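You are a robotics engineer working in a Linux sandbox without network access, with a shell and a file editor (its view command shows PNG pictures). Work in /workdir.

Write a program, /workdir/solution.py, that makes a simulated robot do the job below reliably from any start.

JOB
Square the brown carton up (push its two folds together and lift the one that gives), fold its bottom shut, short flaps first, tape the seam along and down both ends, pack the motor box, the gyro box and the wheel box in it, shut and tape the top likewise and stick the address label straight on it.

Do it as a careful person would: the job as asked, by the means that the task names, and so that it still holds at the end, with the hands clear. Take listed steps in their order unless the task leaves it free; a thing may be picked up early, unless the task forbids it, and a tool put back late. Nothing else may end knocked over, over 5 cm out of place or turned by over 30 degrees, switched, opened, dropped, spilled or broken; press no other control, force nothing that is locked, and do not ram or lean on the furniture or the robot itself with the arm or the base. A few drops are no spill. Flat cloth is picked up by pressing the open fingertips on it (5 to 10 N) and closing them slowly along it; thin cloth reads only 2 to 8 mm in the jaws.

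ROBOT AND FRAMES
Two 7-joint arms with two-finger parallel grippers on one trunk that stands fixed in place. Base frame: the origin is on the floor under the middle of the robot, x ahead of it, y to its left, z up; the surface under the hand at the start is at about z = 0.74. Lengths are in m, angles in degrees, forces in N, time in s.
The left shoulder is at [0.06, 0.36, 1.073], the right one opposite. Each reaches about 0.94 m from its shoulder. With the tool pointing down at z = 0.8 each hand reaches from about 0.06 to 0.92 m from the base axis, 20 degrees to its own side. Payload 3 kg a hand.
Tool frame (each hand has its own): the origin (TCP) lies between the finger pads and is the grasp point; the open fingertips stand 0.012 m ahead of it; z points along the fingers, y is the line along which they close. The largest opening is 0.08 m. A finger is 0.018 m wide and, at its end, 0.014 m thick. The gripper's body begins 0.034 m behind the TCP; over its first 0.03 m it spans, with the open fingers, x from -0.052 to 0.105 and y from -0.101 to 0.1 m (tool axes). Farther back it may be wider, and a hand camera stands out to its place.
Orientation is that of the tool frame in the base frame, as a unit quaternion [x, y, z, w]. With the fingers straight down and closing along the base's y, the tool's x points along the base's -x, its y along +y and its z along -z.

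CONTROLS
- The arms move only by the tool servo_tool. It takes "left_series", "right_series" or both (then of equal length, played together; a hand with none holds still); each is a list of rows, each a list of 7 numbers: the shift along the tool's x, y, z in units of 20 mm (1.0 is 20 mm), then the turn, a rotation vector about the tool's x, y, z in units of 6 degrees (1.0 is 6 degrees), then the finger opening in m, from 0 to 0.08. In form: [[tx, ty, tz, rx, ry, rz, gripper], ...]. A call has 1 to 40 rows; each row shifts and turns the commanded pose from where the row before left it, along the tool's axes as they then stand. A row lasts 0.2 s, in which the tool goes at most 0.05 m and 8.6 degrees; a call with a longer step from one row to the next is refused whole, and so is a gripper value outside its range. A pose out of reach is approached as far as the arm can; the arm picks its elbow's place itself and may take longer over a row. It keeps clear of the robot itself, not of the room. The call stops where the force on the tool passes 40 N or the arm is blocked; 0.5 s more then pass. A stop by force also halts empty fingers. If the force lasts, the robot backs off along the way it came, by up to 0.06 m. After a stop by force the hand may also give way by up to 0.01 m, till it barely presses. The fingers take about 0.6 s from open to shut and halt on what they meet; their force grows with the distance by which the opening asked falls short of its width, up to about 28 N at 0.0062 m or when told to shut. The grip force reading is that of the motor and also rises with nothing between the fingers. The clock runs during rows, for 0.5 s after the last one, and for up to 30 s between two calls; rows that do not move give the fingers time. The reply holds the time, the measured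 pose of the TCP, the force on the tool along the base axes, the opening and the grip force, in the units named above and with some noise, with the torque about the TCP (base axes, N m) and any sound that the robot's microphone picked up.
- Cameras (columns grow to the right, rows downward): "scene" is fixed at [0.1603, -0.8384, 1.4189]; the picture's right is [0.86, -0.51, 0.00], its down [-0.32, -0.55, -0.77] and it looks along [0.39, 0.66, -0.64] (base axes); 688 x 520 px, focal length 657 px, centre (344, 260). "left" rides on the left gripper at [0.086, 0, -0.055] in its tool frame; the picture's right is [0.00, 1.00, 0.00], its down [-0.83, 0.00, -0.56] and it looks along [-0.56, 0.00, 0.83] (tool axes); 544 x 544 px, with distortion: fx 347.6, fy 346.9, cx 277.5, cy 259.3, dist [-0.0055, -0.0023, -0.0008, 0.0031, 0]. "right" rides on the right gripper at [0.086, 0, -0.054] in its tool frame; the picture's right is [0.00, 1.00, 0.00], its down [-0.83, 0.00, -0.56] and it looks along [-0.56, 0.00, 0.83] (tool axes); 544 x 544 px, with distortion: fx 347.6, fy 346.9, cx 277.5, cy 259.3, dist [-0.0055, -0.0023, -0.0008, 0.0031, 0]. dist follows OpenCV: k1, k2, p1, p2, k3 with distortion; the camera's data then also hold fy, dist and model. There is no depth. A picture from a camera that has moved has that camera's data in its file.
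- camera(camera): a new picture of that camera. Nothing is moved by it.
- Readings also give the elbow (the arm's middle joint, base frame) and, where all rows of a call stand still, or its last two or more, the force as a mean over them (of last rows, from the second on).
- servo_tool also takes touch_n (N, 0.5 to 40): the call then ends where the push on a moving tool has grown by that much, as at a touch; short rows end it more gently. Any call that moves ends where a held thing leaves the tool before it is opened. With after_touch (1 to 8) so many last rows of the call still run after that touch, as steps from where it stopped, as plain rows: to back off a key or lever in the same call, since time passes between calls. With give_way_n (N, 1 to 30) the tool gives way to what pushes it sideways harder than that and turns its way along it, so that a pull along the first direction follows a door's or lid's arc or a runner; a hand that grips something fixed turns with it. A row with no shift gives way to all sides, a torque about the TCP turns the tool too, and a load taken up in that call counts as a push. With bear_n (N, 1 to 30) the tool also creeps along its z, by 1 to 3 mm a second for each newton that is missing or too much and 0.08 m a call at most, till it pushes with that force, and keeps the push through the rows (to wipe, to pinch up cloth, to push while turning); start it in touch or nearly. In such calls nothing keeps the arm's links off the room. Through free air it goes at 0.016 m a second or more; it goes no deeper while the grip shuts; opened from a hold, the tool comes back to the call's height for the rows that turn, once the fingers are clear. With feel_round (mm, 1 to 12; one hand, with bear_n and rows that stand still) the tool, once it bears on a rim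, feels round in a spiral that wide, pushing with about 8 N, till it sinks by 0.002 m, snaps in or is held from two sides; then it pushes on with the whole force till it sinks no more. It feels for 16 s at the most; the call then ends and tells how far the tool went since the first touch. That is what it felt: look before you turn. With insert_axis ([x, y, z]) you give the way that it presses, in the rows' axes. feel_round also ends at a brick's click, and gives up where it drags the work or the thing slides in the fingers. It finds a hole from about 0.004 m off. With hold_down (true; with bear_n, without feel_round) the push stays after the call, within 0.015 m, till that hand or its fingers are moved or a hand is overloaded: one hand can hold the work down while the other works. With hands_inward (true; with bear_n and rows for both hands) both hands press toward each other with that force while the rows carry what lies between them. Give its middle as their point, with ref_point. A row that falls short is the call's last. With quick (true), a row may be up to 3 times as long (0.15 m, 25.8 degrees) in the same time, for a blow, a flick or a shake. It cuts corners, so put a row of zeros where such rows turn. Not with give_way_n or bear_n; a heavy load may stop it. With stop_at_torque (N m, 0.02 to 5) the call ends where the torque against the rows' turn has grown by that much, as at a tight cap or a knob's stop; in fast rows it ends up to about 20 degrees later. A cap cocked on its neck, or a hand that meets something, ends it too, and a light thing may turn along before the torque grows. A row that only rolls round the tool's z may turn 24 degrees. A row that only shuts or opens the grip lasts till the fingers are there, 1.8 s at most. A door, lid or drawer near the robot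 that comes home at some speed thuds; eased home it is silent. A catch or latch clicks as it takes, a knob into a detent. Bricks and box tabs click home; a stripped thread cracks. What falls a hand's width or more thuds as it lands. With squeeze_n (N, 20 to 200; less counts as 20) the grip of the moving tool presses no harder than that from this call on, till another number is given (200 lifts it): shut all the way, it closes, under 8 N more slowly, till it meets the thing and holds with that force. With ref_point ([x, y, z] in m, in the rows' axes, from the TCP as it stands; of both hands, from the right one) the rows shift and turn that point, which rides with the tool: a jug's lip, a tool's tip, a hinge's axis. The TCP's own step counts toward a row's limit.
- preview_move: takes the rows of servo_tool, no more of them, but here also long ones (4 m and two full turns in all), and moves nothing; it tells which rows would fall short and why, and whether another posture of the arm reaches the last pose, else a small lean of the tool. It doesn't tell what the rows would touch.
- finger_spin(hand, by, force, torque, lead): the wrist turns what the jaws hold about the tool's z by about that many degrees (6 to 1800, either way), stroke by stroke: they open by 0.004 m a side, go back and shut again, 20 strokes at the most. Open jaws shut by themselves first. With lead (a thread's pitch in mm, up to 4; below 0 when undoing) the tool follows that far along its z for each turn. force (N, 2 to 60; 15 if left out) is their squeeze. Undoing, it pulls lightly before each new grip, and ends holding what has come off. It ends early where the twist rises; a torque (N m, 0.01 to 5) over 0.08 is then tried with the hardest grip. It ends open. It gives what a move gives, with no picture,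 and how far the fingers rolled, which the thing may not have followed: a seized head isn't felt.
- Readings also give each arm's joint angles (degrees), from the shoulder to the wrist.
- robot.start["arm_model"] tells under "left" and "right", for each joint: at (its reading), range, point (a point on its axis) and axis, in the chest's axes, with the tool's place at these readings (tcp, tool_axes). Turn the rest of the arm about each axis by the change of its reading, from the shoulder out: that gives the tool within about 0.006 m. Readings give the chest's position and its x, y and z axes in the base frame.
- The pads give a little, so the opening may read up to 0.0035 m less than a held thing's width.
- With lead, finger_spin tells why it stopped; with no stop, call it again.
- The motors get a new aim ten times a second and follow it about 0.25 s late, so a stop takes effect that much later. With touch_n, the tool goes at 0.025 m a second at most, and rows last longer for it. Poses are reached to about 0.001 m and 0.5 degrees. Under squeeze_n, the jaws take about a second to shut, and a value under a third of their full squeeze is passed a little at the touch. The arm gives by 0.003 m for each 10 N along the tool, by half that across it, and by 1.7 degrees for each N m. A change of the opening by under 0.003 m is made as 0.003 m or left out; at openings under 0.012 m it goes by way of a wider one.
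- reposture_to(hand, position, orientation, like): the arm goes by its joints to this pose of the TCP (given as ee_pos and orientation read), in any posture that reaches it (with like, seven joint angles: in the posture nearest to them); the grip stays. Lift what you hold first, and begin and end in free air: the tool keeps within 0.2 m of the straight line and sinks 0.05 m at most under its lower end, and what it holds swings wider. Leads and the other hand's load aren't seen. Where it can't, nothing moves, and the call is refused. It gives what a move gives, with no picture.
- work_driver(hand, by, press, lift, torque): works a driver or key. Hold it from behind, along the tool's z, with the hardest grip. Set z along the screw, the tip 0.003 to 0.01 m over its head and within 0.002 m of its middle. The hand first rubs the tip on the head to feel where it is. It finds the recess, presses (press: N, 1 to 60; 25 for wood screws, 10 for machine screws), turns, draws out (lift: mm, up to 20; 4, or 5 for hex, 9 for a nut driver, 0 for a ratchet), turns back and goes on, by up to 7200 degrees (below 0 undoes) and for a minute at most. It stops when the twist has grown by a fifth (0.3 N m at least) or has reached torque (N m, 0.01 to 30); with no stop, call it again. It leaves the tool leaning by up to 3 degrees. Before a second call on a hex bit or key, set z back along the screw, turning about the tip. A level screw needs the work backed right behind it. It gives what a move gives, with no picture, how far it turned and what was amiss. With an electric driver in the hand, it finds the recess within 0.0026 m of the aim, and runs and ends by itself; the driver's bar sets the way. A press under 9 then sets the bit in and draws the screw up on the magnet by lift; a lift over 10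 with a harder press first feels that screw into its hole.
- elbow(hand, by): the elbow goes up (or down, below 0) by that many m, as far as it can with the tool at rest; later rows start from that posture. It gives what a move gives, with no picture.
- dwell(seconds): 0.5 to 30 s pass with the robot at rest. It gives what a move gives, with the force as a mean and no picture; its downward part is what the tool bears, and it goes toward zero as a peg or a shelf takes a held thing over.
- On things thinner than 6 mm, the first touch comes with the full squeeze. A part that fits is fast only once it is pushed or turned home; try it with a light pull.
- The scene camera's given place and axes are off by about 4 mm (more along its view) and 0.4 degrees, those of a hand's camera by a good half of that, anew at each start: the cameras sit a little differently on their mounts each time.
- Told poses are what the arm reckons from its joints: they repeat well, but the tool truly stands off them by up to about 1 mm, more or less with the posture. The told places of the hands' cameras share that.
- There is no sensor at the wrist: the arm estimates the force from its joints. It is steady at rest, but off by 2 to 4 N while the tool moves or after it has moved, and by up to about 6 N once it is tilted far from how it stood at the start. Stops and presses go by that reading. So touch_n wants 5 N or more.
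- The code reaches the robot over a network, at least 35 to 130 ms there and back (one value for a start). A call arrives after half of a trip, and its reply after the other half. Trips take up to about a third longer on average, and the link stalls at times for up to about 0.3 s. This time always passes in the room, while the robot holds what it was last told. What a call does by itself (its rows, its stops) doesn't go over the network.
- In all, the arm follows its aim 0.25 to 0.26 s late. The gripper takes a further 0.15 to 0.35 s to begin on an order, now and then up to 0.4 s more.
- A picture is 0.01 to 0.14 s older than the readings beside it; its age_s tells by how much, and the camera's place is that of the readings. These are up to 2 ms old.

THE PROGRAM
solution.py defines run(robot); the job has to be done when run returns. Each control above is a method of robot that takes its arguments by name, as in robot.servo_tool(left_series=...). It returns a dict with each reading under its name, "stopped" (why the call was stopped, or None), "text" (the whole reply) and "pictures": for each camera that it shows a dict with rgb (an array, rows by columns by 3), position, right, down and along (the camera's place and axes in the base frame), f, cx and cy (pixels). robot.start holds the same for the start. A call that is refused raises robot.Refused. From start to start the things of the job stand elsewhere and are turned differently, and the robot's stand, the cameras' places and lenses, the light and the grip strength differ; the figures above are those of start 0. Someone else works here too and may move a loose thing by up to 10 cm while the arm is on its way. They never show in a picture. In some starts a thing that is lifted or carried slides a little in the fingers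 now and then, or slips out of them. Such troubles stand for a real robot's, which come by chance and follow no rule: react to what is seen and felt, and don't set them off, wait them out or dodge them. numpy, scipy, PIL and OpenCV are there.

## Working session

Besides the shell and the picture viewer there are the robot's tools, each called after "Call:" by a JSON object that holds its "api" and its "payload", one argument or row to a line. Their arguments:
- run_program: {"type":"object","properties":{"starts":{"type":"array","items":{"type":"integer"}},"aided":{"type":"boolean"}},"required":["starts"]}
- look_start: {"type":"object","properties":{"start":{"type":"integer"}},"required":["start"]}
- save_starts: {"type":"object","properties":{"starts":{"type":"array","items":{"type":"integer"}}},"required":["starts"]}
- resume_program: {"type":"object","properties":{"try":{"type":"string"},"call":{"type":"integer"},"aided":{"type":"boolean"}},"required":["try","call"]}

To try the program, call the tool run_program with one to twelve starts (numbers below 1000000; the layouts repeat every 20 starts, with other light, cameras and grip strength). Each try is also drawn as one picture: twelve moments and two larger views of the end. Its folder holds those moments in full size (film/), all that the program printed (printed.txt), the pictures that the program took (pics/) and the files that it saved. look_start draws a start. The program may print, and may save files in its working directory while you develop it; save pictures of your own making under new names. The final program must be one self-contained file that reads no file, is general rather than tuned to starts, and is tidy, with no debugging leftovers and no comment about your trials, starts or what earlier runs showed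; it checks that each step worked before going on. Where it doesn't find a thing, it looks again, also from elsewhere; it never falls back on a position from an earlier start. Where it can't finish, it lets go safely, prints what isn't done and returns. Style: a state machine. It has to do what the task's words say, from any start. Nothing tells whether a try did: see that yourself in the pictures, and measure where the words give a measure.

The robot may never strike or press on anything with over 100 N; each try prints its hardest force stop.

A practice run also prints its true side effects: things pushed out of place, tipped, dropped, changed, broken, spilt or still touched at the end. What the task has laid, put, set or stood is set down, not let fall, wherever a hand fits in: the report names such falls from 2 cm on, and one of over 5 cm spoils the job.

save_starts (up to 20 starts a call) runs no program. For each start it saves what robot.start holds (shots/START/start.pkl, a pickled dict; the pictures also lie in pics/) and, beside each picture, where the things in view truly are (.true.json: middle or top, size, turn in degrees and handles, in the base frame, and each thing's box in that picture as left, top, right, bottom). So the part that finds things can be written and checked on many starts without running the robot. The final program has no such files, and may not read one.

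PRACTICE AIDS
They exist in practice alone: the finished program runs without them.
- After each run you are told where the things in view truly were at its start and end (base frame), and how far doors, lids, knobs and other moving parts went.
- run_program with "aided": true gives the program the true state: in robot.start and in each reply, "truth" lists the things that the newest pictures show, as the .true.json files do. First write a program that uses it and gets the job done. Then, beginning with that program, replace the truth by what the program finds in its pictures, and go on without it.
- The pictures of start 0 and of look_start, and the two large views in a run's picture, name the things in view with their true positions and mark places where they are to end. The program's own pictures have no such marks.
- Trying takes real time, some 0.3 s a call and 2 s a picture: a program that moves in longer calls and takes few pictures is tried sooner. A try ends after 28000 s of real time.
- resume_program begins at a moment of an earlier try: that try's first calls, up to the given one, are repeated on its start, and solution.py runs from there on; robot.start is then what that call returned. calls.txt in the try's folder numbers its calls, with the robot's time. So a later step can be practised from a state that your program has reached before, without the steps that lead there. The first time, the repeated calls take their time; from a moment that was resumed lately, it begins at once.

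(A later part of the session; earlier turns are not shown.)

View /workdir/tmp/g0.png

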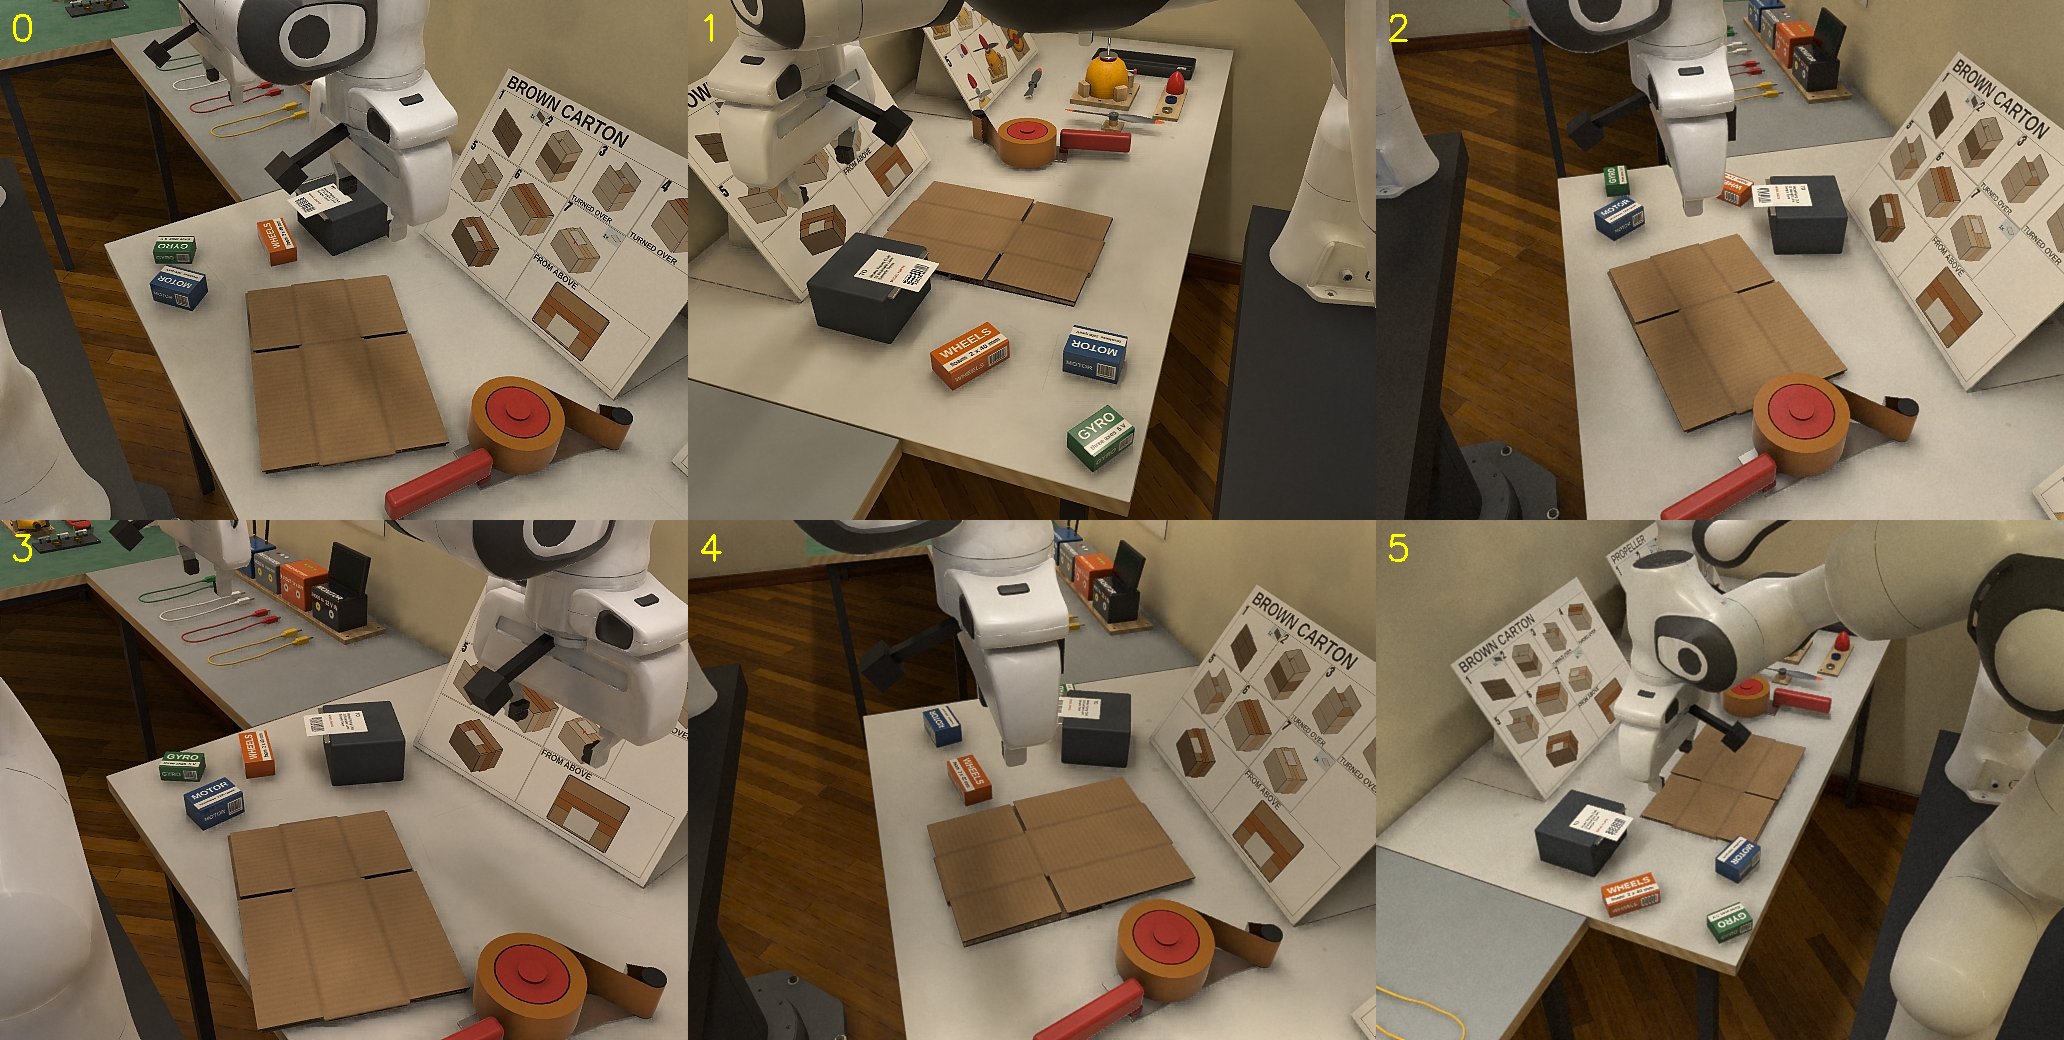

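View /workdir/tmp/g1.png

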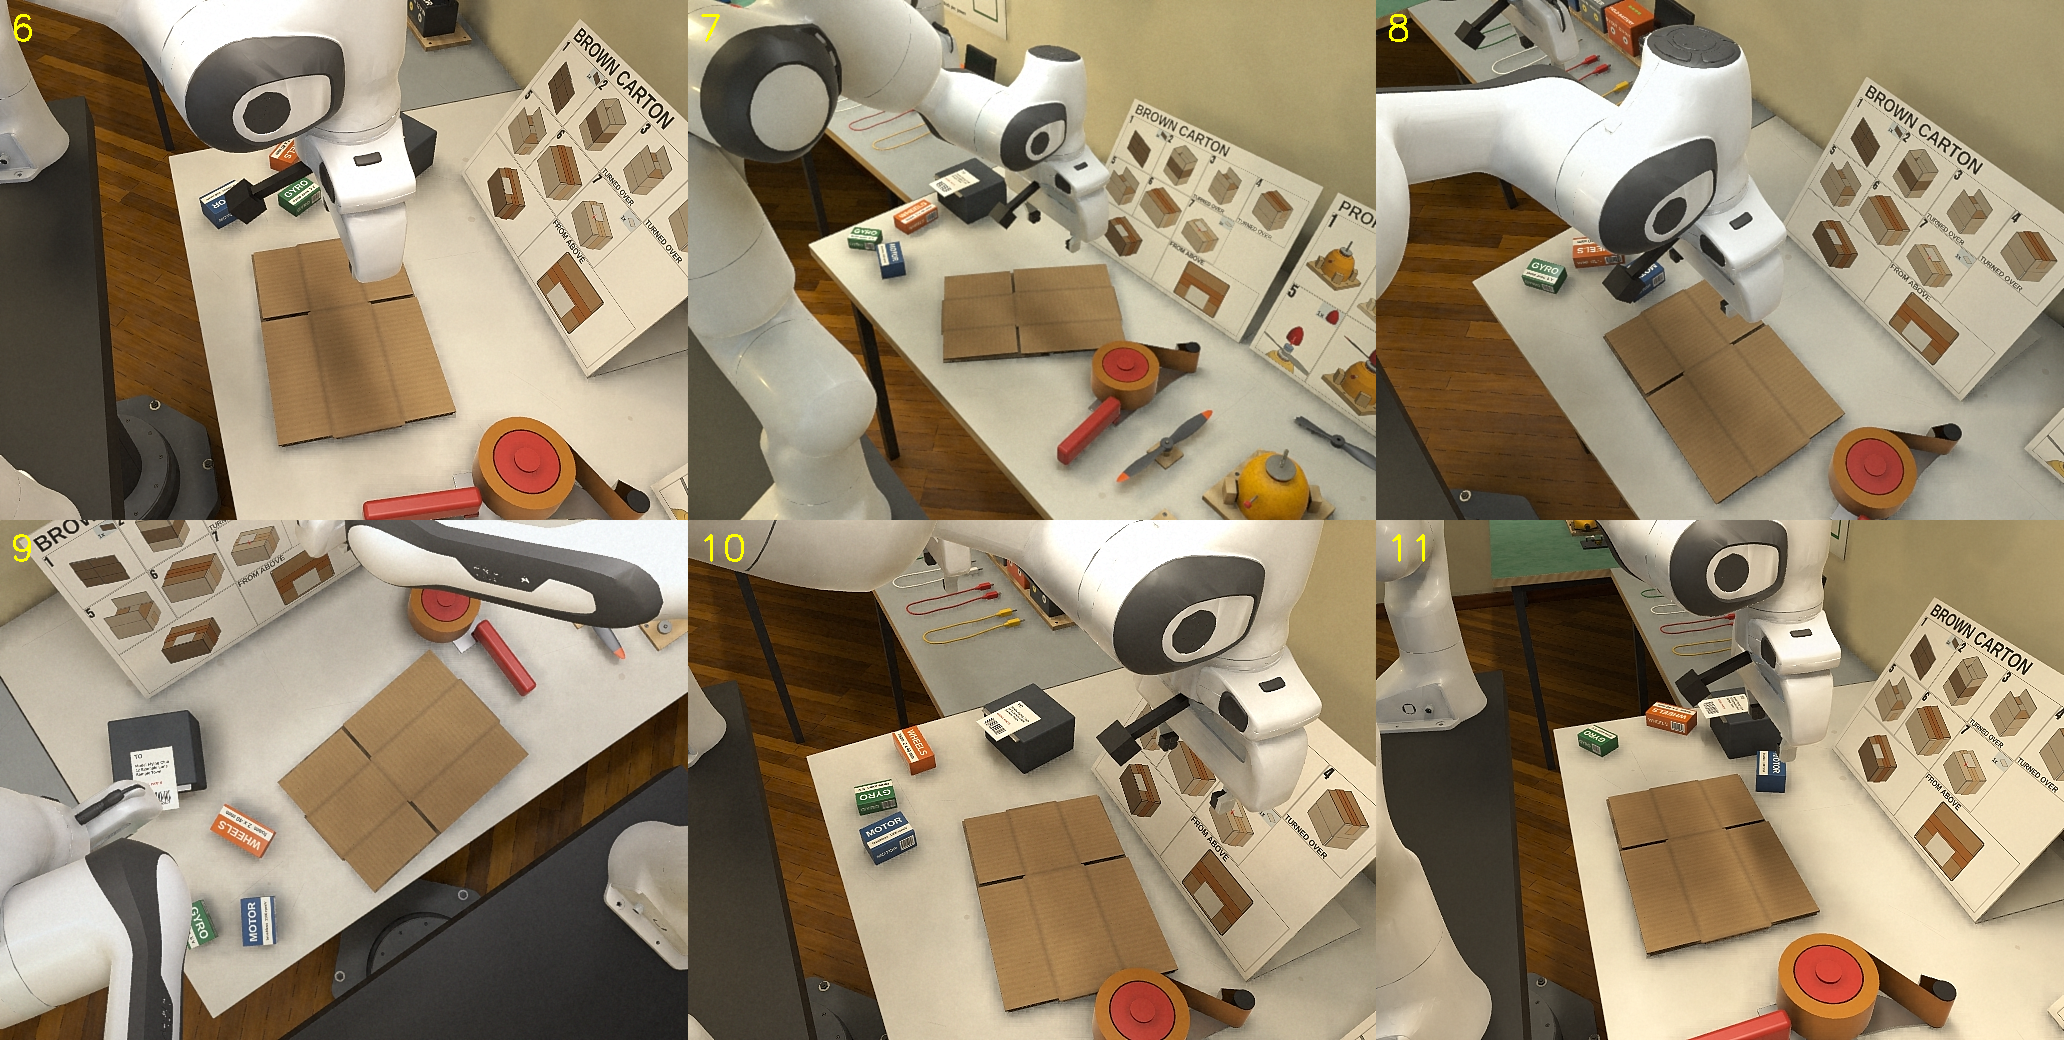

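View /workdir/tmp/g2.png

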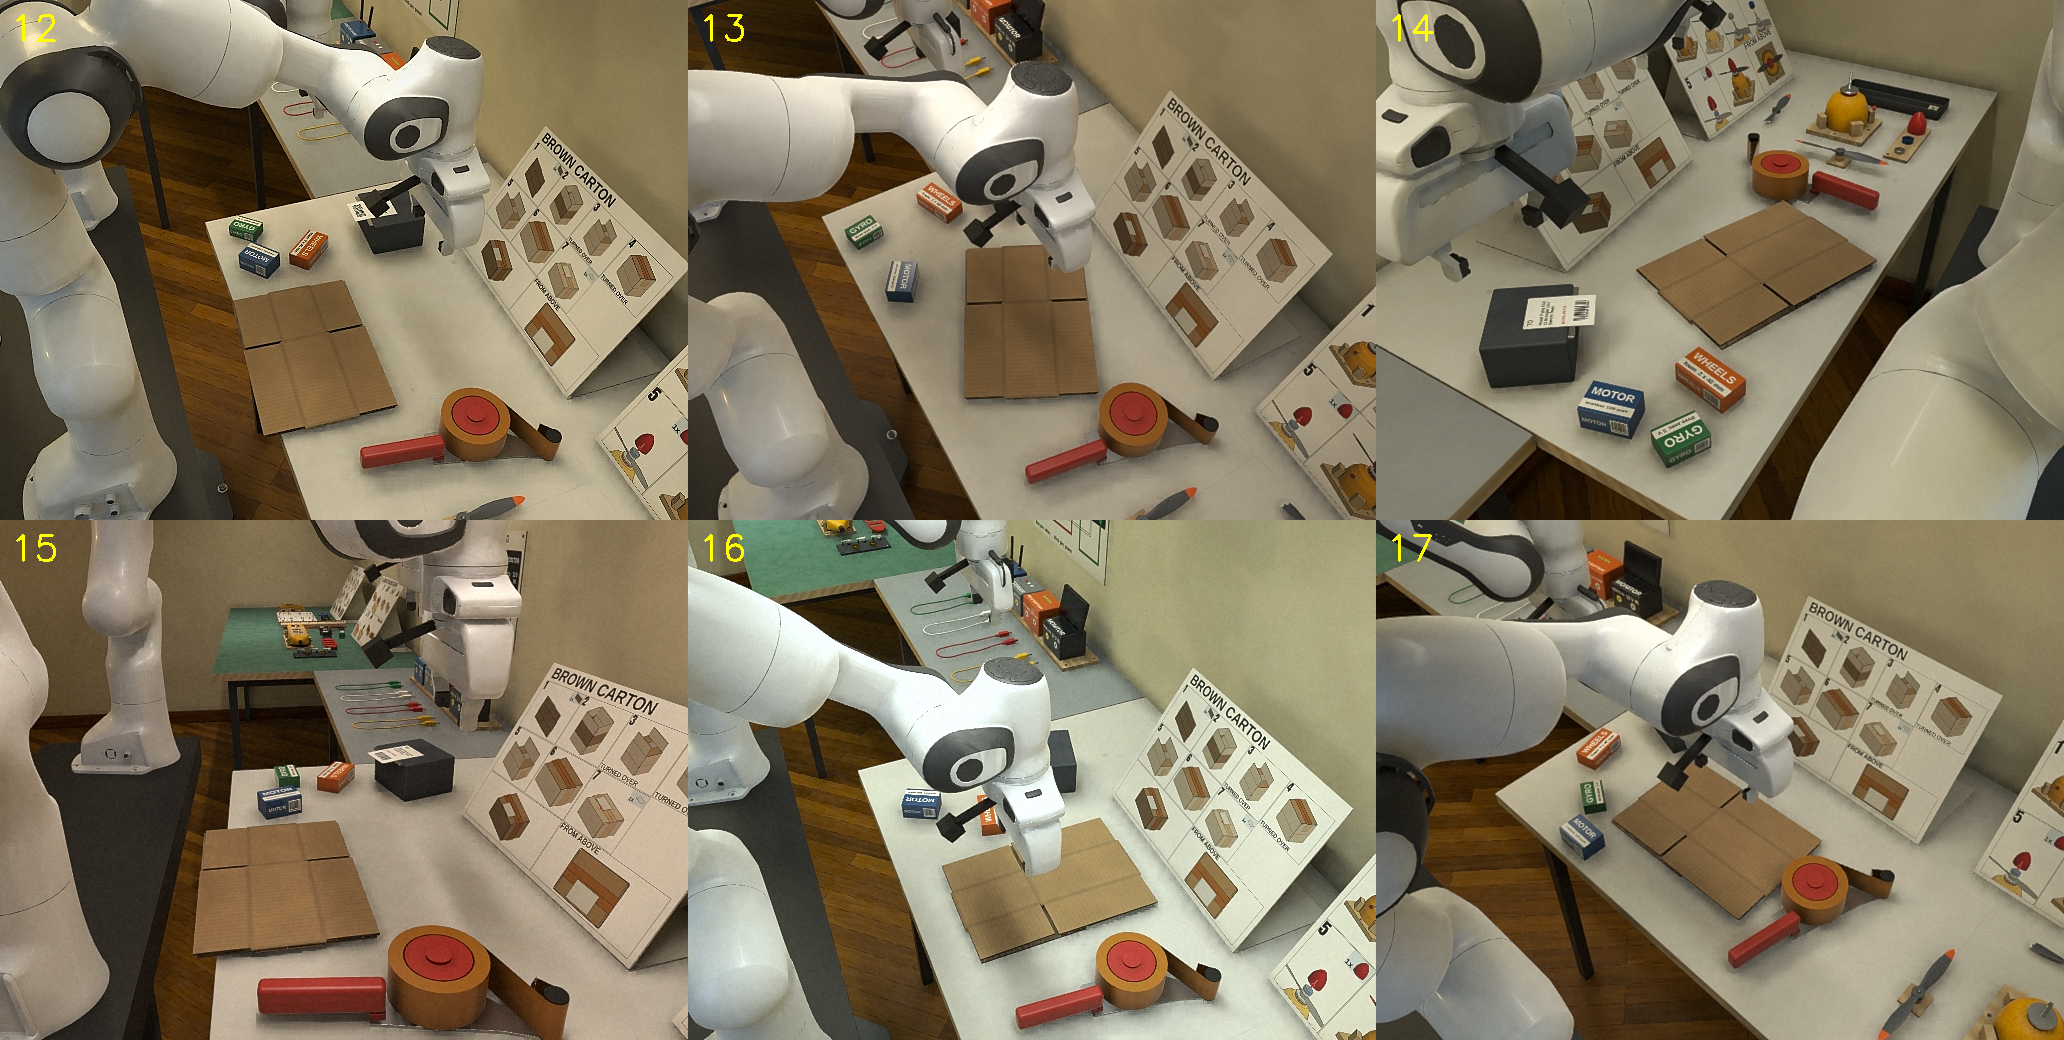

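```bash
mkdir -p /workdir/dev && cd /workdir && cat > dev/lib0.py <<'EOF'
import math, os, sys, time, json
import numpy as np
import cv2
from scipy.spatial.transform import Rotation as Rot

def V(*a): return np.array(a, float)
def unit(v):
    v=np.asarray(v,float); return v/np.linalg.norm(v)
def frame(z, x=None, y=None):
    z=unit(z)
    if x is not None:
        x=np.asarray(x,float); x=unit(x-z*(x@z)); y=np.cross(z,x)
    else:
        y=np.asarray(y,float); y=unit(y-z*(y@z)); x=np.cross(y,z)
    return np.column_stack([x,y,z])
def rot(axis,deg): return Rot.from_rotvec(unit(axis)*math.radians(deg)).as_matrix()
X,Y,Z=np.eye(3)
DOWN=frame(-Z,x=-X)

class Bot:
    def __init__(s,robot):
        s.r=robot; s.last=robot.start; s.grip={h:robot.start[h+'_finger_gap'] for h in('left','right')}
        s.grip={h:min(0.08,max(0,g)) for h,g in s.grip.items()}
    def pose(s,h):
        return np.array(s.last[h+'_ee_pos'],float), Rot.from_quat(s.last[h+'_orientation']).as_matrix()
    def force(s,h): return np.array(s.last[h+'_ft_force'])
    def rows(s,h,poses):
        p,R=s.pose(h); out=[]
        for q,Q,g in poses:
            out.append([*(R.T@(q-p)/0.02),*(np.degrees(Rot.from_matrix(R.T@Q).as_rotvec())/6),float(g)])
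            p,R=q,Q
        return [[float(v) for v in r] for r in out]
    def line(s,a,b,n,g):
        (p,R),(q,Q)=a,b
        w=Rot.from_matrix(R.T@Q).as_rotvec()
        return [(p+(q-p)*k/n,R@Rot.from_rotvec(w*k/n).as_matrix(),g) for k in range(1,n+1)]
    def count(s,a,b,step,turn):
        return max(1,math.ceil(max(np.linalg.norm(a[0]-b[0])/step,np.degrees(Rot.from_matrix(a[1].T@b[1]).magnitude())/turn)-1e-9))
    def play(s,paths,**kw):
        n=max(len(v) for v in paths.values())
        paths={h:v+[v[-1]]*(n-len(v)) for h,v in paths.items()}
        for i in range(0,n,40):
            s.last=s.r.servo_tool(**{h+'_series':s.rows(h,v[i:i+40]) for h,v in paths.items()},**kw)
            for h,v in paths.items(): s.grip[h]=v[min(i+39,n-1)][2]
            if s.last['stopped']:
                print('   STOP',s.last['stopped']); break
        return s.last
    def move(s,h,p,R=None,g=None,step=0.04,turn=8,**kw):
        return s.moves({h:[(p,R,g)]},step,turn,**kw)
    def moves(s,ways,step=0.04,turn=8,**kw):
        cur={h:s.pose(h) for h in ways}; g={h:s.grip[h] for h in ways}; paths={h:[] for h in ways}
        for k in range(max(len(w) for w in ways.values())):
            tgt={}
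            for h,w in ways.items():
                p,R,gg=w[min(k,len(w)-1)]
                tgt[h]=(cur[h][0] if p is None else np.asarray(p,float),cur[h][1] if R is None else R)
                if gg is not None: g[h]=gg
            n=max(s.count(cur[h],tgt[h],step,turn) for h in ways)
            for h in ways:
                paths[h]+=s.line(cur[h],tgt[h],n,g[h]); cur[h]=tgt[h]
        return s.play(paths,**kw)
    def fingers(s,h,g,**kw):
        p,R=s.pose(h); return s.play({h:[(p,R,g)]},**kw)
    def pic(s,cam,name=None):
        r=s.r.camera(camera=cam)
        s.lastpic=r
        p=r['pictures'][cam]
        if name: cv2.imwrite(name+'.png',p['rgb'][...,::-1])
        return p
    def show(s,tag=''):
        L=s.last
        print(tag,'t=%.1f'%L['time_s'],*['%s p=%s F=%s gap=%.4f gf=%.1f|'%(h[0],np.round(L[h+'_ee_pos'],4),np.round(L[h+'_ft_force'],1),L[h+'_finger_gap'],L[h+'_finger_force']) for h in('left','right')])
CAM_P=V(0.086,0,-0.055); CAM_R=np.column_stack([V(0,1,0),V(-0.828,0,-0.561),V(-0.561,0,0.828)])
def look_pose(eye,target,down):
    a=unit(np.asarray(target)-eye); d=np.asarray(down,float); d=unit(d-a*(a@d)); r=np.cross(d,a)
    R=np.column_stack([r,d,a])@CAM_R.T
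    R=Rot.from_matrix(R).as_matrix()
    return np.asarray(eye)-R@CAM_P,R
EOF
cat > dev/e1.py <<'EOF'
def run(robot):
    print(os.getcwd(), os.path.exists('/workdir/dev/lib0.py'), sys.version)
    b=Bot(robot)
    t=time.time()
    b.move('left',V(0.42,0.2,1.1))
    print(b.last['text']); print(b.last.keys(), b.last['pictures'].keys(), time.time()-t)
    # leaflet
    for i,(eye,tg) in enumerate([((0.52,-0.28,1.1),(0.78,-0.28,0.87)),((0.58,-0.2,1.06),(0.78,-0.2,0.88)),((0.58,-0.38,1.06),(0.78,-0.38,0.88))]):
        p,R=look_pose(V(*eye),V(*tg),V(1,0,0.5))
        b.move('right',p,R); b.show('leaf'); b.pic('right')
    print(b.lastpic.keys()); print(b.lastpic['text'])
    for eye,tg,dn in [((0.42,-0.3,1.15),(0.44,-0.3,0.74),X),((0.45,-0.55,1.0),(0.48,-0.55,0.74),X),((0.52,-0.55,0.93),(0.56,-0.53,0.74),X),((0.36,-0.55,0.93),(0.42,-0.55,0.74),X),
                      ((0.5,-0.38,0.92),(0.55,-0.54,0.76),V(1,0,0)),((0.5,-0.70,0.93),(0.55,-0.54,0.76),V(1,0,0))]:
        p,R=look_pose(V(*eye),V(*tg),dn)
        b.move('right',p,R); b.show('gun'); b.pic('right')
    b.move('right',V(0.42,-0.45,1.05),DOWN)
    b.pic('scene')
    for eye,tg,dn in [((0.50,-0.05,1.0),(0.58,-0.05,0.8),X),((0.42,-0.05,0.92),(0.58,-0.05,0.8),V(1,0,1)),((0.35,-0.02,1.05),(0.42,-0.02,0.74),X)]:
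        p,R=look_pose(V(*eye),V(*tg),dn)
        b.move('left',p,R); b.show('feed'); b.pic('left')
    print(time.time()-t)
EOF
cat dev/lib0.py dev/e1.py > solution.py
```

```text
(no output)
```

Call:
{"api": "run_program", "payload": {
  "starts": [0],
  "aided": true
}}

```text
start 0: the program ran to its end; ended at 27 s after 27 calls; force stops 0; side effects: none; picture: runs/002_start0/film.png
truly, at the start (base frame, m): brown carton middle [0.479, -0.247, 0.742], turned -110.0 degrees; motor box middle [0.318, -0.075, 0.758], turned 129.0 degrees; brown carton inside top [0.443, -0.234, 0.811], turned -110.0 degrees; gyro box middle [0.344, 0.023, 0.753], turned 149.0 degrees; wheel box middle [0.497, -0.043, 0.755], turned 80.0 degrees; address label middle [0.575, -0.051, 0.815], turned -88.0 degrees; label feeder middle [0.613, -0.05, 0.777], turned -88.0 degrees; brown carton back wall middle [0.432, -0.374, 0.75], turned to 178.0 degrees (shut 90.0, open 0.0); brown carton back top flap middle [0.507, -0.401, 0.75], turned to 0.0 degrees (shut 90.0, open 0.0); brown carton right wall middle [0.423, -0.4, 0.744], turned to 2.0 degrees (shut 90.0, open 0.0); brown carton right top flap middle [0.494, -0.426, 0.744], turned to -0.0 degrees (shut 90.0, open 0.0); brown carton back bottom flap middle [0.358, -0.347, 0.75], turned to 0.0 degrees (shut 90.0, open 0.0); brown carton right bottom flap middle [0.352, -0.374, 0.744], turned to -0.0 degrees (shut 90.0, open 0.0); brown carton front top flap middle [0.553, -0.274, 0.742], turned to 0.0 degrees (shut 90.0, open 0.0); brown carton left wall middle [0.488, -0.221, 0.748], turned to 2.0 degrees (shut 90.0, open 0.0); brown carton left top flap middle [0.559, -0.247, 0.748], turned to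 0.0 degrees (shut 90.0, open 0.0)
truly, at the end (base frame, m): brown carton middle [0.479, -0.247, 0.742], turned -110.0 degrees; motor box middle [0.318, -0.075, 0.758], turned 129.0 degrees; brown carton inside top [0.443, -0.234, 0.811], turned -110.0 degrees; gyro box middle [0.344, 0.023, 0.753], turned 149.0 degrees; wheel box middle [0.497, -0.043, 0.755], turned 80.0 degrees; address label middle [0.575, -0.051, 0.815], turned -88.0 degrees; brown carton left bottom flap middle [0.418, -0.195, 0.748], turned to 0.0 degrees (shut 90.0, open 0.0); label feeder middle [0.613, -0.05, 0.777], turned -88.0 degrees; brown carton front bottom flap middle [0.404, -0.22, 0.742], turned to 0.0 degrees (shut 90.0, open 0.0); brown carton left wall middle [0.488, -0.221, 0.748], turned to 2.0 degrees (shut 90.0, open 0.0); brown carton back wall middle [0.432, -0.374, 0.75], turned to 178.0 degrees (shut 90.0, open 0.0); brown carton right wall middle [0.423, -0.4, 0.744], turned to 2.0 degrees (shut 90.0, open 0.0); brown carton right top flap middle [0.494, -0.426, 0.744], turned to -0.0 degrees (shut 90.0, open 0.0); brown carton back top flap middle [0.507, -0.401, 0.75], turned to 0.0 degrees (shut 90.0, open 0.0); brown carton right bottom flap middle [0.352, -0.374, 0.744], turned to -0.0 degrees (shut 90.0, open 0.0); brown carton back bottom flap middle [0.358, -0.347, 0.75], turned to 0.0 degrees (shut 90.0, open 0.0)
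truly, parts that move: brown carton back wall turns from 90 (shut) to 0 (open) degrees: 178 at the start, 178 to 178 on the way, 178 at the end; brown carton back top flap turns from 90 (shut) to 0 (open) degrees: 0 at the start, 0 to 0 on the way, 0 at the end; brown carton right wall turns from 90 (shut) to 0 (open) degrees: 2 at the start, 2 to 2 on the way, 2 at the end; brown carton right top flap turns from 90 (shut) to 0 (open) degrees: -0 at the start, -0 to -0 on the way, -0 at the end; brown carton back bottom flap turns from 90 (shut) to 0 (open) degrees: 0 at the start, 0 to 0 on the way, 0 at the end; brown carton right bottom flap turns from 90 (shut) to 0 (open) degrees: -0 at the start, -0 to -0 on the way, -0 at the end; brown carton front top flap turns from 90 (shut) to 0 (open) degrees: 0 at the start, 0 to 0 on the way, 0 at the end; brown carton left wall turns from 90 (shut) to 0 (open) degrees: 2 at the start, 2 to 2 on the way, 2 at the end
-0.358, 1.396]
left joints allow a turn about the tool's z of: [290.0, -150.0]
chest position: [0.0005, -0.0001, 1.0731]
chest axes: [[1.0, 0.0, -0.0003], [0.0, 1.0, 0.0002], [0.0003, -0.0002, 1.0]]
dict_keys(['stopped', 'text', 'time_s', 'left_ee_pos', 'left_orientation', 'left_ft_force', 'left_ft_torque', 'left_finger_gap', 'left_finger_force', 'left_joint angles', 'left_elbow', 'right_ee_pos', 'right_orientation', 'right_ft_force', 'right_ft_torque', 'right_finger_gap', 'right_finger_force', 'right_joint angles', 'right_elbow', "left joints allow a turn about the tool's z of", 'chest position', 'chest axes', 'truth', 'pictures']) dict_keys([]) 0.37576818466186523
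leaf t=3.1 l p=[0.4193 0.2    1.1001] F=[-0.4 -1.1  2.1] gap=0.0800 gf=0.1| r p=[ 0.6172 -0.2795  1.0684] F=[ 0.6 -2.7 -1. ] gap=0.0800 gf=0.0|
leaf t=4.7 l p=[0.4199 0.2006 1.0997] F=[ 0.3 -0.8 -1.6] gap=0.0800 gf=0.2| r p=[ 0.6761 -0.1992  1.0278] F=[-0.8 -2.1 -0.3] gap=0.0800 gf=0.2|
leaf t=6.3 l p=[0.4199 0.2004 1.0997] F=[-0.7 -2.  -0.2] gap=0.0800 gf=0.0| r p=[ 0.6761 -0.3811  1.0273] F=[ 0.2 -0.9  1.6] gap=0.0800 gf=0.0|
dict_keys(['stopped', 'text', 'taken', 'truth', 'pictures'])
taken
gun t=8.2 l p=[0.4199 0.2002 1.0996] F=[-0.2 -1.6 -0.8] gap=0.0800 gf=0.1| r p=[ 0.4656 -0.299   1.0578] F=[ 2.7 -0.8  2. ] gap=0.0800 gf=0.0|
gun t=10.5 l p=[0.4196 0.2006 1.0997] F=[-0.5 -0.8  0.9] gap=0.0800 gf=0.0| r p=[ 0.5005 -0.5502  0.9113] F=[-0.3  0.5  1.4] gap=0.0800 gf=0.1|
gun t=11.8 l p=[0.4197 0.2006 1.0997] F=[-0.4 -1.1  3.3] gap=0.0800 gf=0.0| r p=[ 0.5787 -0.5407  0.8462] F=[-0.5 -1.   1.2] gap=0.0800 gf=0.1|
gun t=13.2 l p=[0.4201 0.2003 1.0994] F=[-0.5 -0.2  0.5] gap=0.0800 gf=0.2| r p=[ 0.4269 -0.5506  0.8525] F=[-0.3 -2.2  1.8] gap=0.0800 gf=0.0|
gun t=15.3 l p=[0.4198 0.201  1.0998] F=[ 0.  -1.4  0.3] gap=0.0800 gf=0.1| r p=[ 0.5604 -0.4385  0.862 ] F=[-0.6 -1.9  2. ] gap=0.0800 gf=0.0|
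gun t=18.5 l p=[0.4198 0.1997 1.0998] F=[ 0.1 -1.5  1.9] gap=0.0800 gf=0.0| r p=[ 0.5592 -0.6438  0.8688] F=[ 1.5 -1.7  1.3] gap=0.0800 gf=0.0|
feed t=23.3 l p=[ 0.5718 -0.0499  0.9285] F=[ 0.2 -1.5  1.4] gap=0.0800 gf=0.1| r p=[ 0.4209 -0.4505  1.052 ] F=[ 0.7 -0.6  2.1] gap=0.0800 gf=0.0|
feed t=24.7 l p=[ 0.5203 -0.0493  0.8965] F=[-1.1 -1.4  0.7] gap=0.0800 gf=0.0| r p=[ 0.4214 -0.4501  1.0517] F=[-0.5 -1.9  2.3] gap=0.0800 gf=0.1|
feed t=26.6 l p=[ 0.4101 -0.0205  0.9671] F=[-1.7 -0.5 -0.6] gap=0.0800 gf=0.0| r p=[ 0.4213 -0.4504  1.0517] F=[ 0.4 -1.1  2.7] gap=0.0800 gf=0.0|
13.736936330795288
```

```bash
cd /workdir && ls runs/002_start0 runs/002_start0/pics && head -30 runs/002_start0/printed.txt && cat runs/002_start0/calls.txt | cut -c1-200 | head -8
cat > dev/mont.py <<'EOF'
import sys,cv2,numpy as np
def mont(files,out,cols=3,scale=1.0):
    ims=[cv2.imread(f) for f in files]
    ims=[cv2.resize(i,None,fx=scale,fy=scale,interpolation=cv2.INTER_CUBIC if scale>1 else cv2.INTER_AREA) for i in ims]
    h=max(i.shape[0] for i in ims); w=max(i.shape[1] for i in ims)
    cols=min(cols,len(ims))
    rows=(len(ims)+cols-1)//cols
    g=np.zeros((rows*h,cols*w,3),np.uint8)
    for k,(i,f) in enumerate(zip(ims,files)):
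        cv2.putText(i,f.split('/')[-1][:-4],(4,16),0,0.5,(0,255,255),1)
        g[k//cols*h:k//cols*h+i.shape[0],k%cols*w:k%cols*w+i.shape[1]]=i
    cv2.imwrite(out,g)
if __name__=='__main__':
    mont(sys.argv[4:],sys.argv[1],int(sys.argv[2]),float(sys.argv[3]))
EOF
python3 dev/mont.py tmp/m.png 3 1.2 $(ls runs/002_start0/pics/*right.png | sed -n 2,4p);python3 dev/mont.py tmp/m2.png 3 1.2 $(ls runs/002_start0/pics/*right.png | sed -n 5,10p)
```

```text
runs/002_start0:
calls.txt
film
film.png
pics
printed.txt
solution.py

runs/002_start0/pics:
000_left.json
000_left.png
000_right.json
000_right.png
000_scene.json
000_scene.png
003_right.json
003_right.png
005_right.json
005_right.png
008_right.json
008_right.png
010_right.json
010_right.png
012_right.json
012_right.png
015_right.json
015_right.png
017_right.json
017_right.png
019_right.json
019_right.png
022_right.json
022_right.png
024_scene.json
024_scene.png
026_left.json
026_left.png
028_left.json
028_left.png
031_left.json
031_left.png
/workdir/runs/002_start0 True 3.13.15 (main, Aug  5 2026, 12:25:43) [GCC 15.3.0]
time_s: 1.6
left_ee_pos: [0.4196, 0.2004, 1.0998]
left_orientation: [0.0, 1.0, -0.002, 0.0]
left_ft_force: [1.0, -1.3, 1.0]
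left_ft_torque: [0.1, 0.08, 0.0]
left_finger_gap: 0.08
left_finger_force: 0.0
left_joint angles: [24.9, -28.7, -0.9, 143.0, -0.3, 65.6, 24.2]
left_elbow: [-0.0109, 0.395, 1.3899]
right_ee_pos: [0.4646, -0.372, 1.0395]
right_orientation: [-0.001, 1.0, 0.001, 0.0]
right_ft_force: [1.6, -0.1, 2.9]
right_ft_torque: [0.01, 0.17, 0.07]
right_finger_gap: 0.08
right_finger_force: 0.0
right_joint angles: [-2.2, -22.8, 0.5, 147.4, 0.3, 55.5, -2.0]
right_elbow: [0.0132, -0.358, 1.396]
left joints allow a turn about the tool's z of: [290.0, -150.0]
chest position: [0.0005, -0.0001, 1.0731]
chest axes: [[1.0, 0.0, -0.0003], [0.0, 1.0, 0.0002], [0.0003, -0.0002, 1.0]]
dict_keys(['stopped', 'text', 'time_s', 'left_ee_pos', 'left_orientation', 'left_ft_force', 'left_ft_torque', 'left_finger_gap', 'left_finger_force', 'left_joint angles', 'left_elbow', 'right_ee_pos', 'right_orientation', 'right_ft_force', 'right_ft_torque', 'right_finger_gap', 'right_finger_force', 'right_joint angles', 'right_elbow', "left joints allow a turn about the tool's z of", 'chest position', 'chest axes', 'truth', 'pictures']) dict_keys([]) 0.37576818466186523
leaf t=3.1 l p=[0.4193 0.2    1.1001] F=[-0.4 -1.1  2.1] gap=0.0800 gf=0.1| r p=[ 0.6172 -0.2795  1.0684] F=[ 0.6 -2.7 -1. ] gap=0.0800 gf=0.0|
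leaf t=4.7 l p=[0.4199 0.2006 1.0997] F=[ 0.3 -0.8 -1.6] gap=0.0800 gf=0.2| r p=[ 0.6761 -0.1992  1.0278] F=[-0.8 -2.1 -0.3] gap=0.0800 gf=0.2|
leaf t=6.3 l p=[0.4199 0.2004 1.0997] F=[-0.7 -2.  -0.2] gap=0.0800 gf=0.0| r p=[ 0.6761 -0.3811  1.0273] F=[ 0.2 -0.9  1.6] gap=0.0800 gf=0.0|
dict_keys(['stopped', 'text', 'taken', 'truth', 'pictures'])
taken
gun t=8.2 l p=[0.4199 0.2002 1.0996] F=[-0.2 -1.6 -0.8] gap=0.0800 gf=0.1| r p=[ 0.4656 -0.299   1.0578] F=[ 2.7 -0.8  2. ] gap=0.0800 gf=0.0|
gun t=10.5 l p=[0.4196 0.2006 1.0997] F=[-0.5 -0.8  0.9] gap=0.0800 gf=0.0| r p=[ 0.5005 -0.5502  0.9113] F=[-0.3  0.5  1.4] gap=0.0800 gf=0.1|
gun t=11.8 l p=[0.4197 0.2006 1.0997] F=[-0.4 -1.1  3.3] gap=0.0800 gf=0.0| r p=[ 0.5787 -0.5407  0.8462] F=[-0.5 -1.   1.2] gap=0.0800 gf=0.1|
1 1.6 s servo_tool
2 3.1 s servo_tool
3 3.3 s camera
4 4.7 s servo_tool
5 4.7 s camera
6 6.3 s servo_tool
7 6.4 s camera
8 8.2 s servo_tool
```

View /workdir/tmp/m.png

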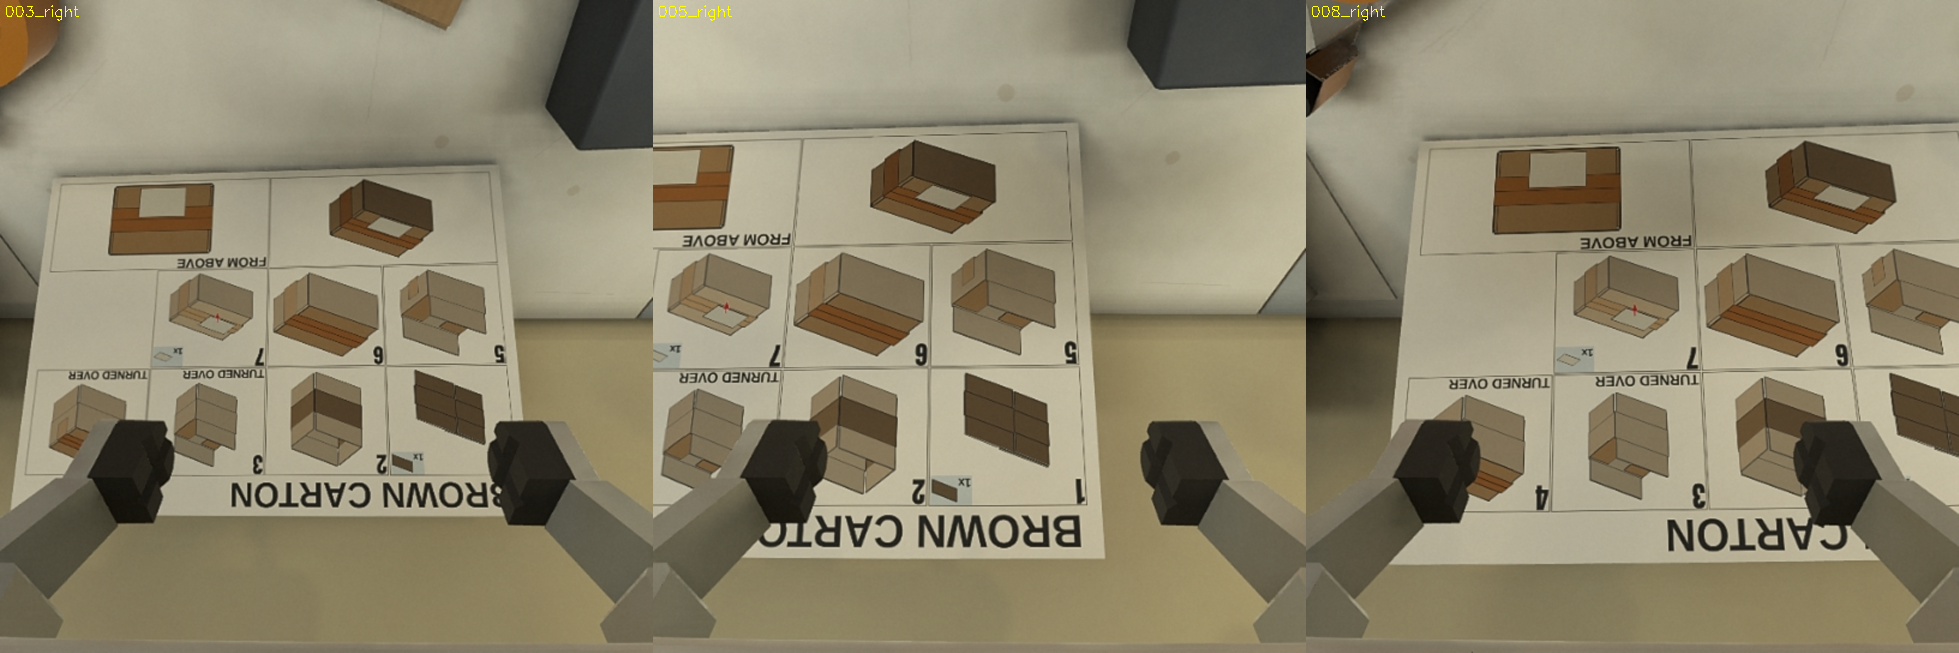

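View /workdir/tmp/m2.png

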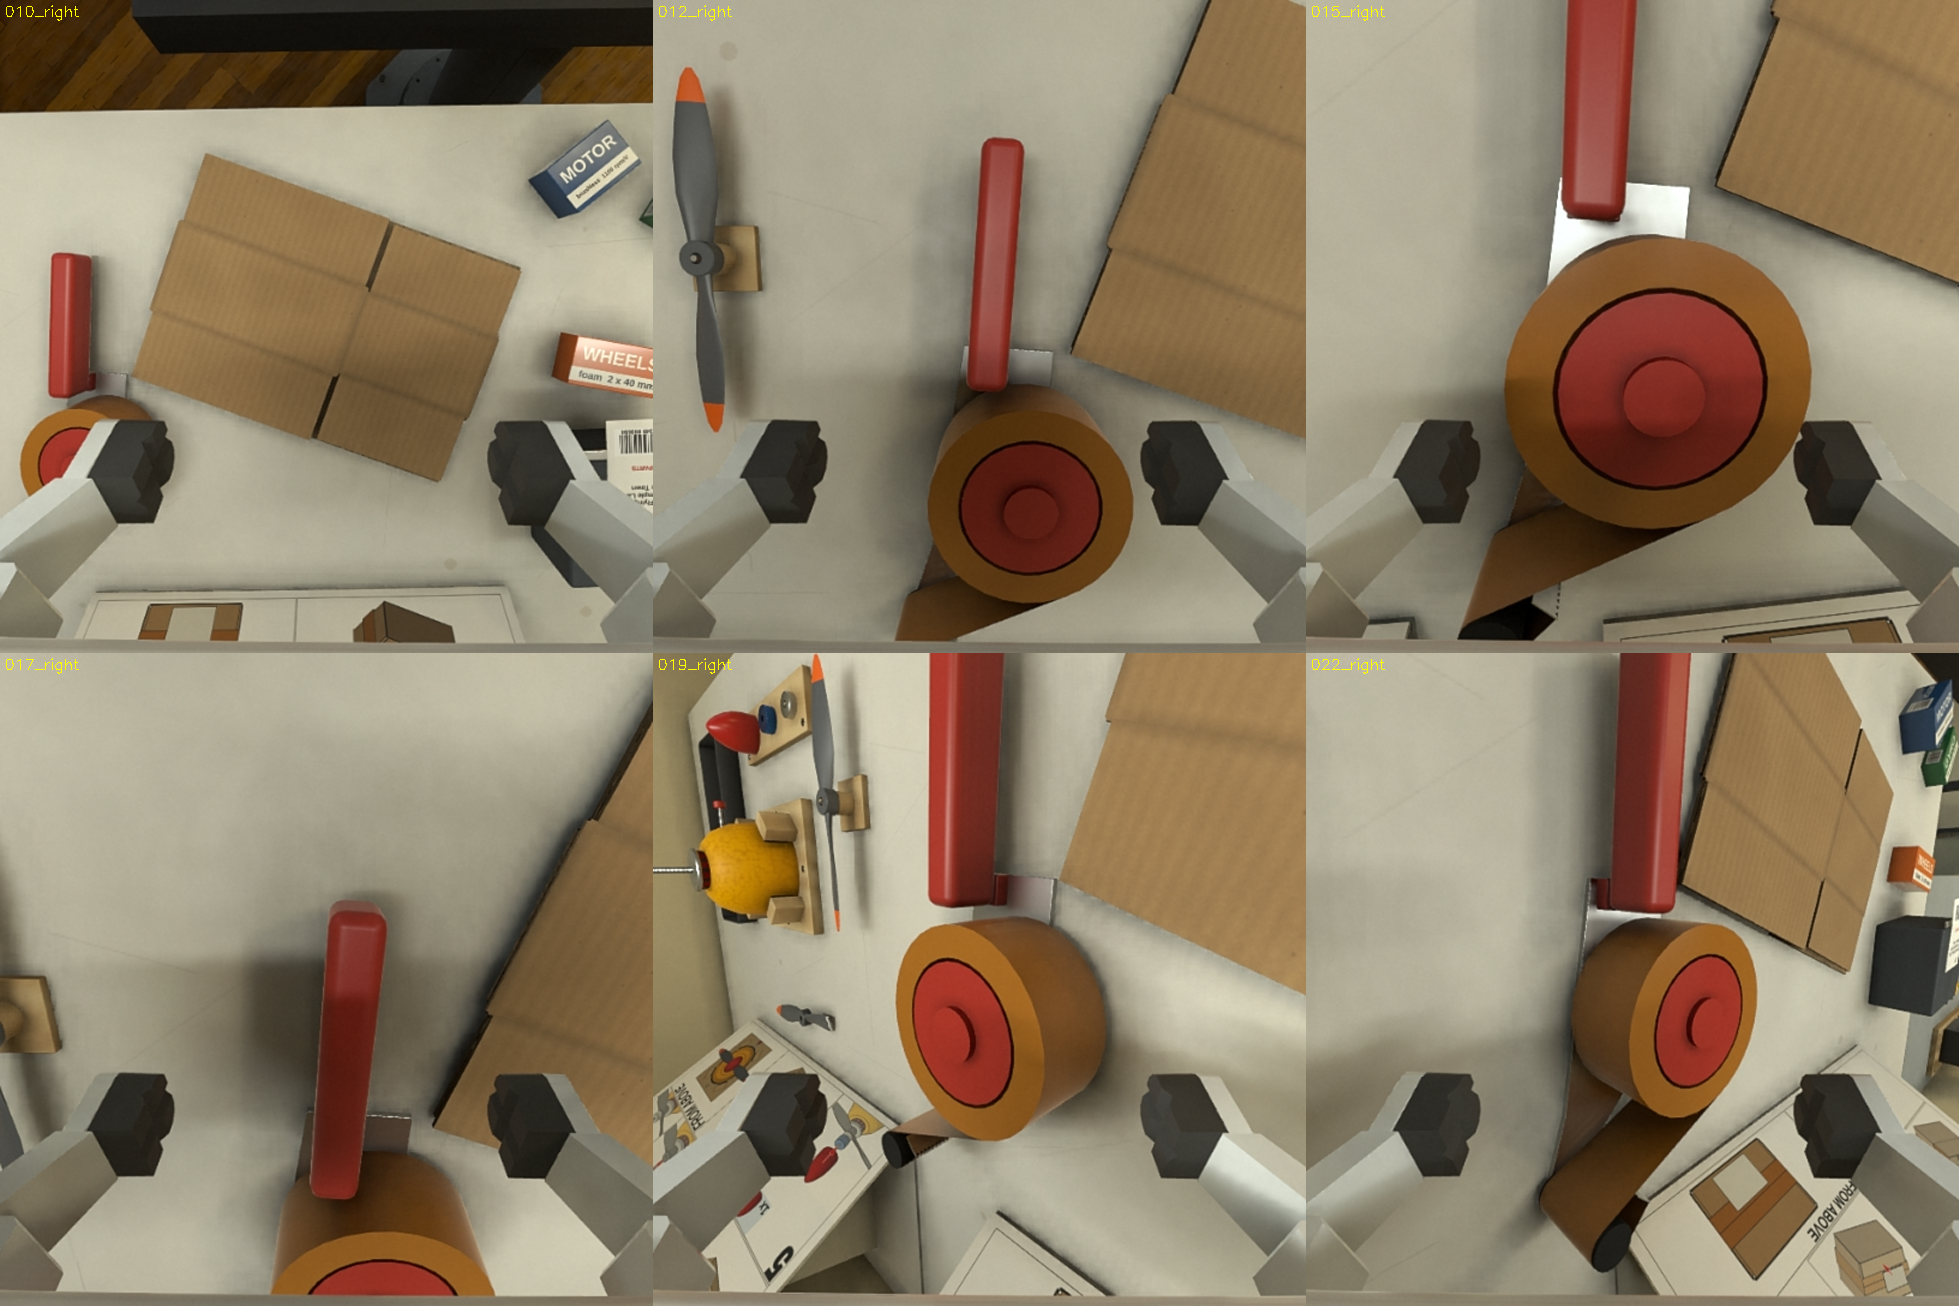

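```bash
cd /workdir && python3 -c "
import cv2,numpy as np
a=cv2.imread('runs/002_start0/pics/005_right.png')[::-1,::-1][130:445,180:544]
b=cv2.imread('runs/002_start0/pics/008_right.png')[::-1,::-1][130:445,100:464]
cv2.imwrite('tmp/m.png',cv2.resize(np.hstack([a,b]),None,fx=2.7,fy=2.7,interpolation=cv2.INTER_CUBIC))
"; python3 dev/mont.py tmp/m2.png 3 1.2 $(ls runs/002_start0/pics/*left.png | sed -n 2,4p)
```

```text
(no output)
```

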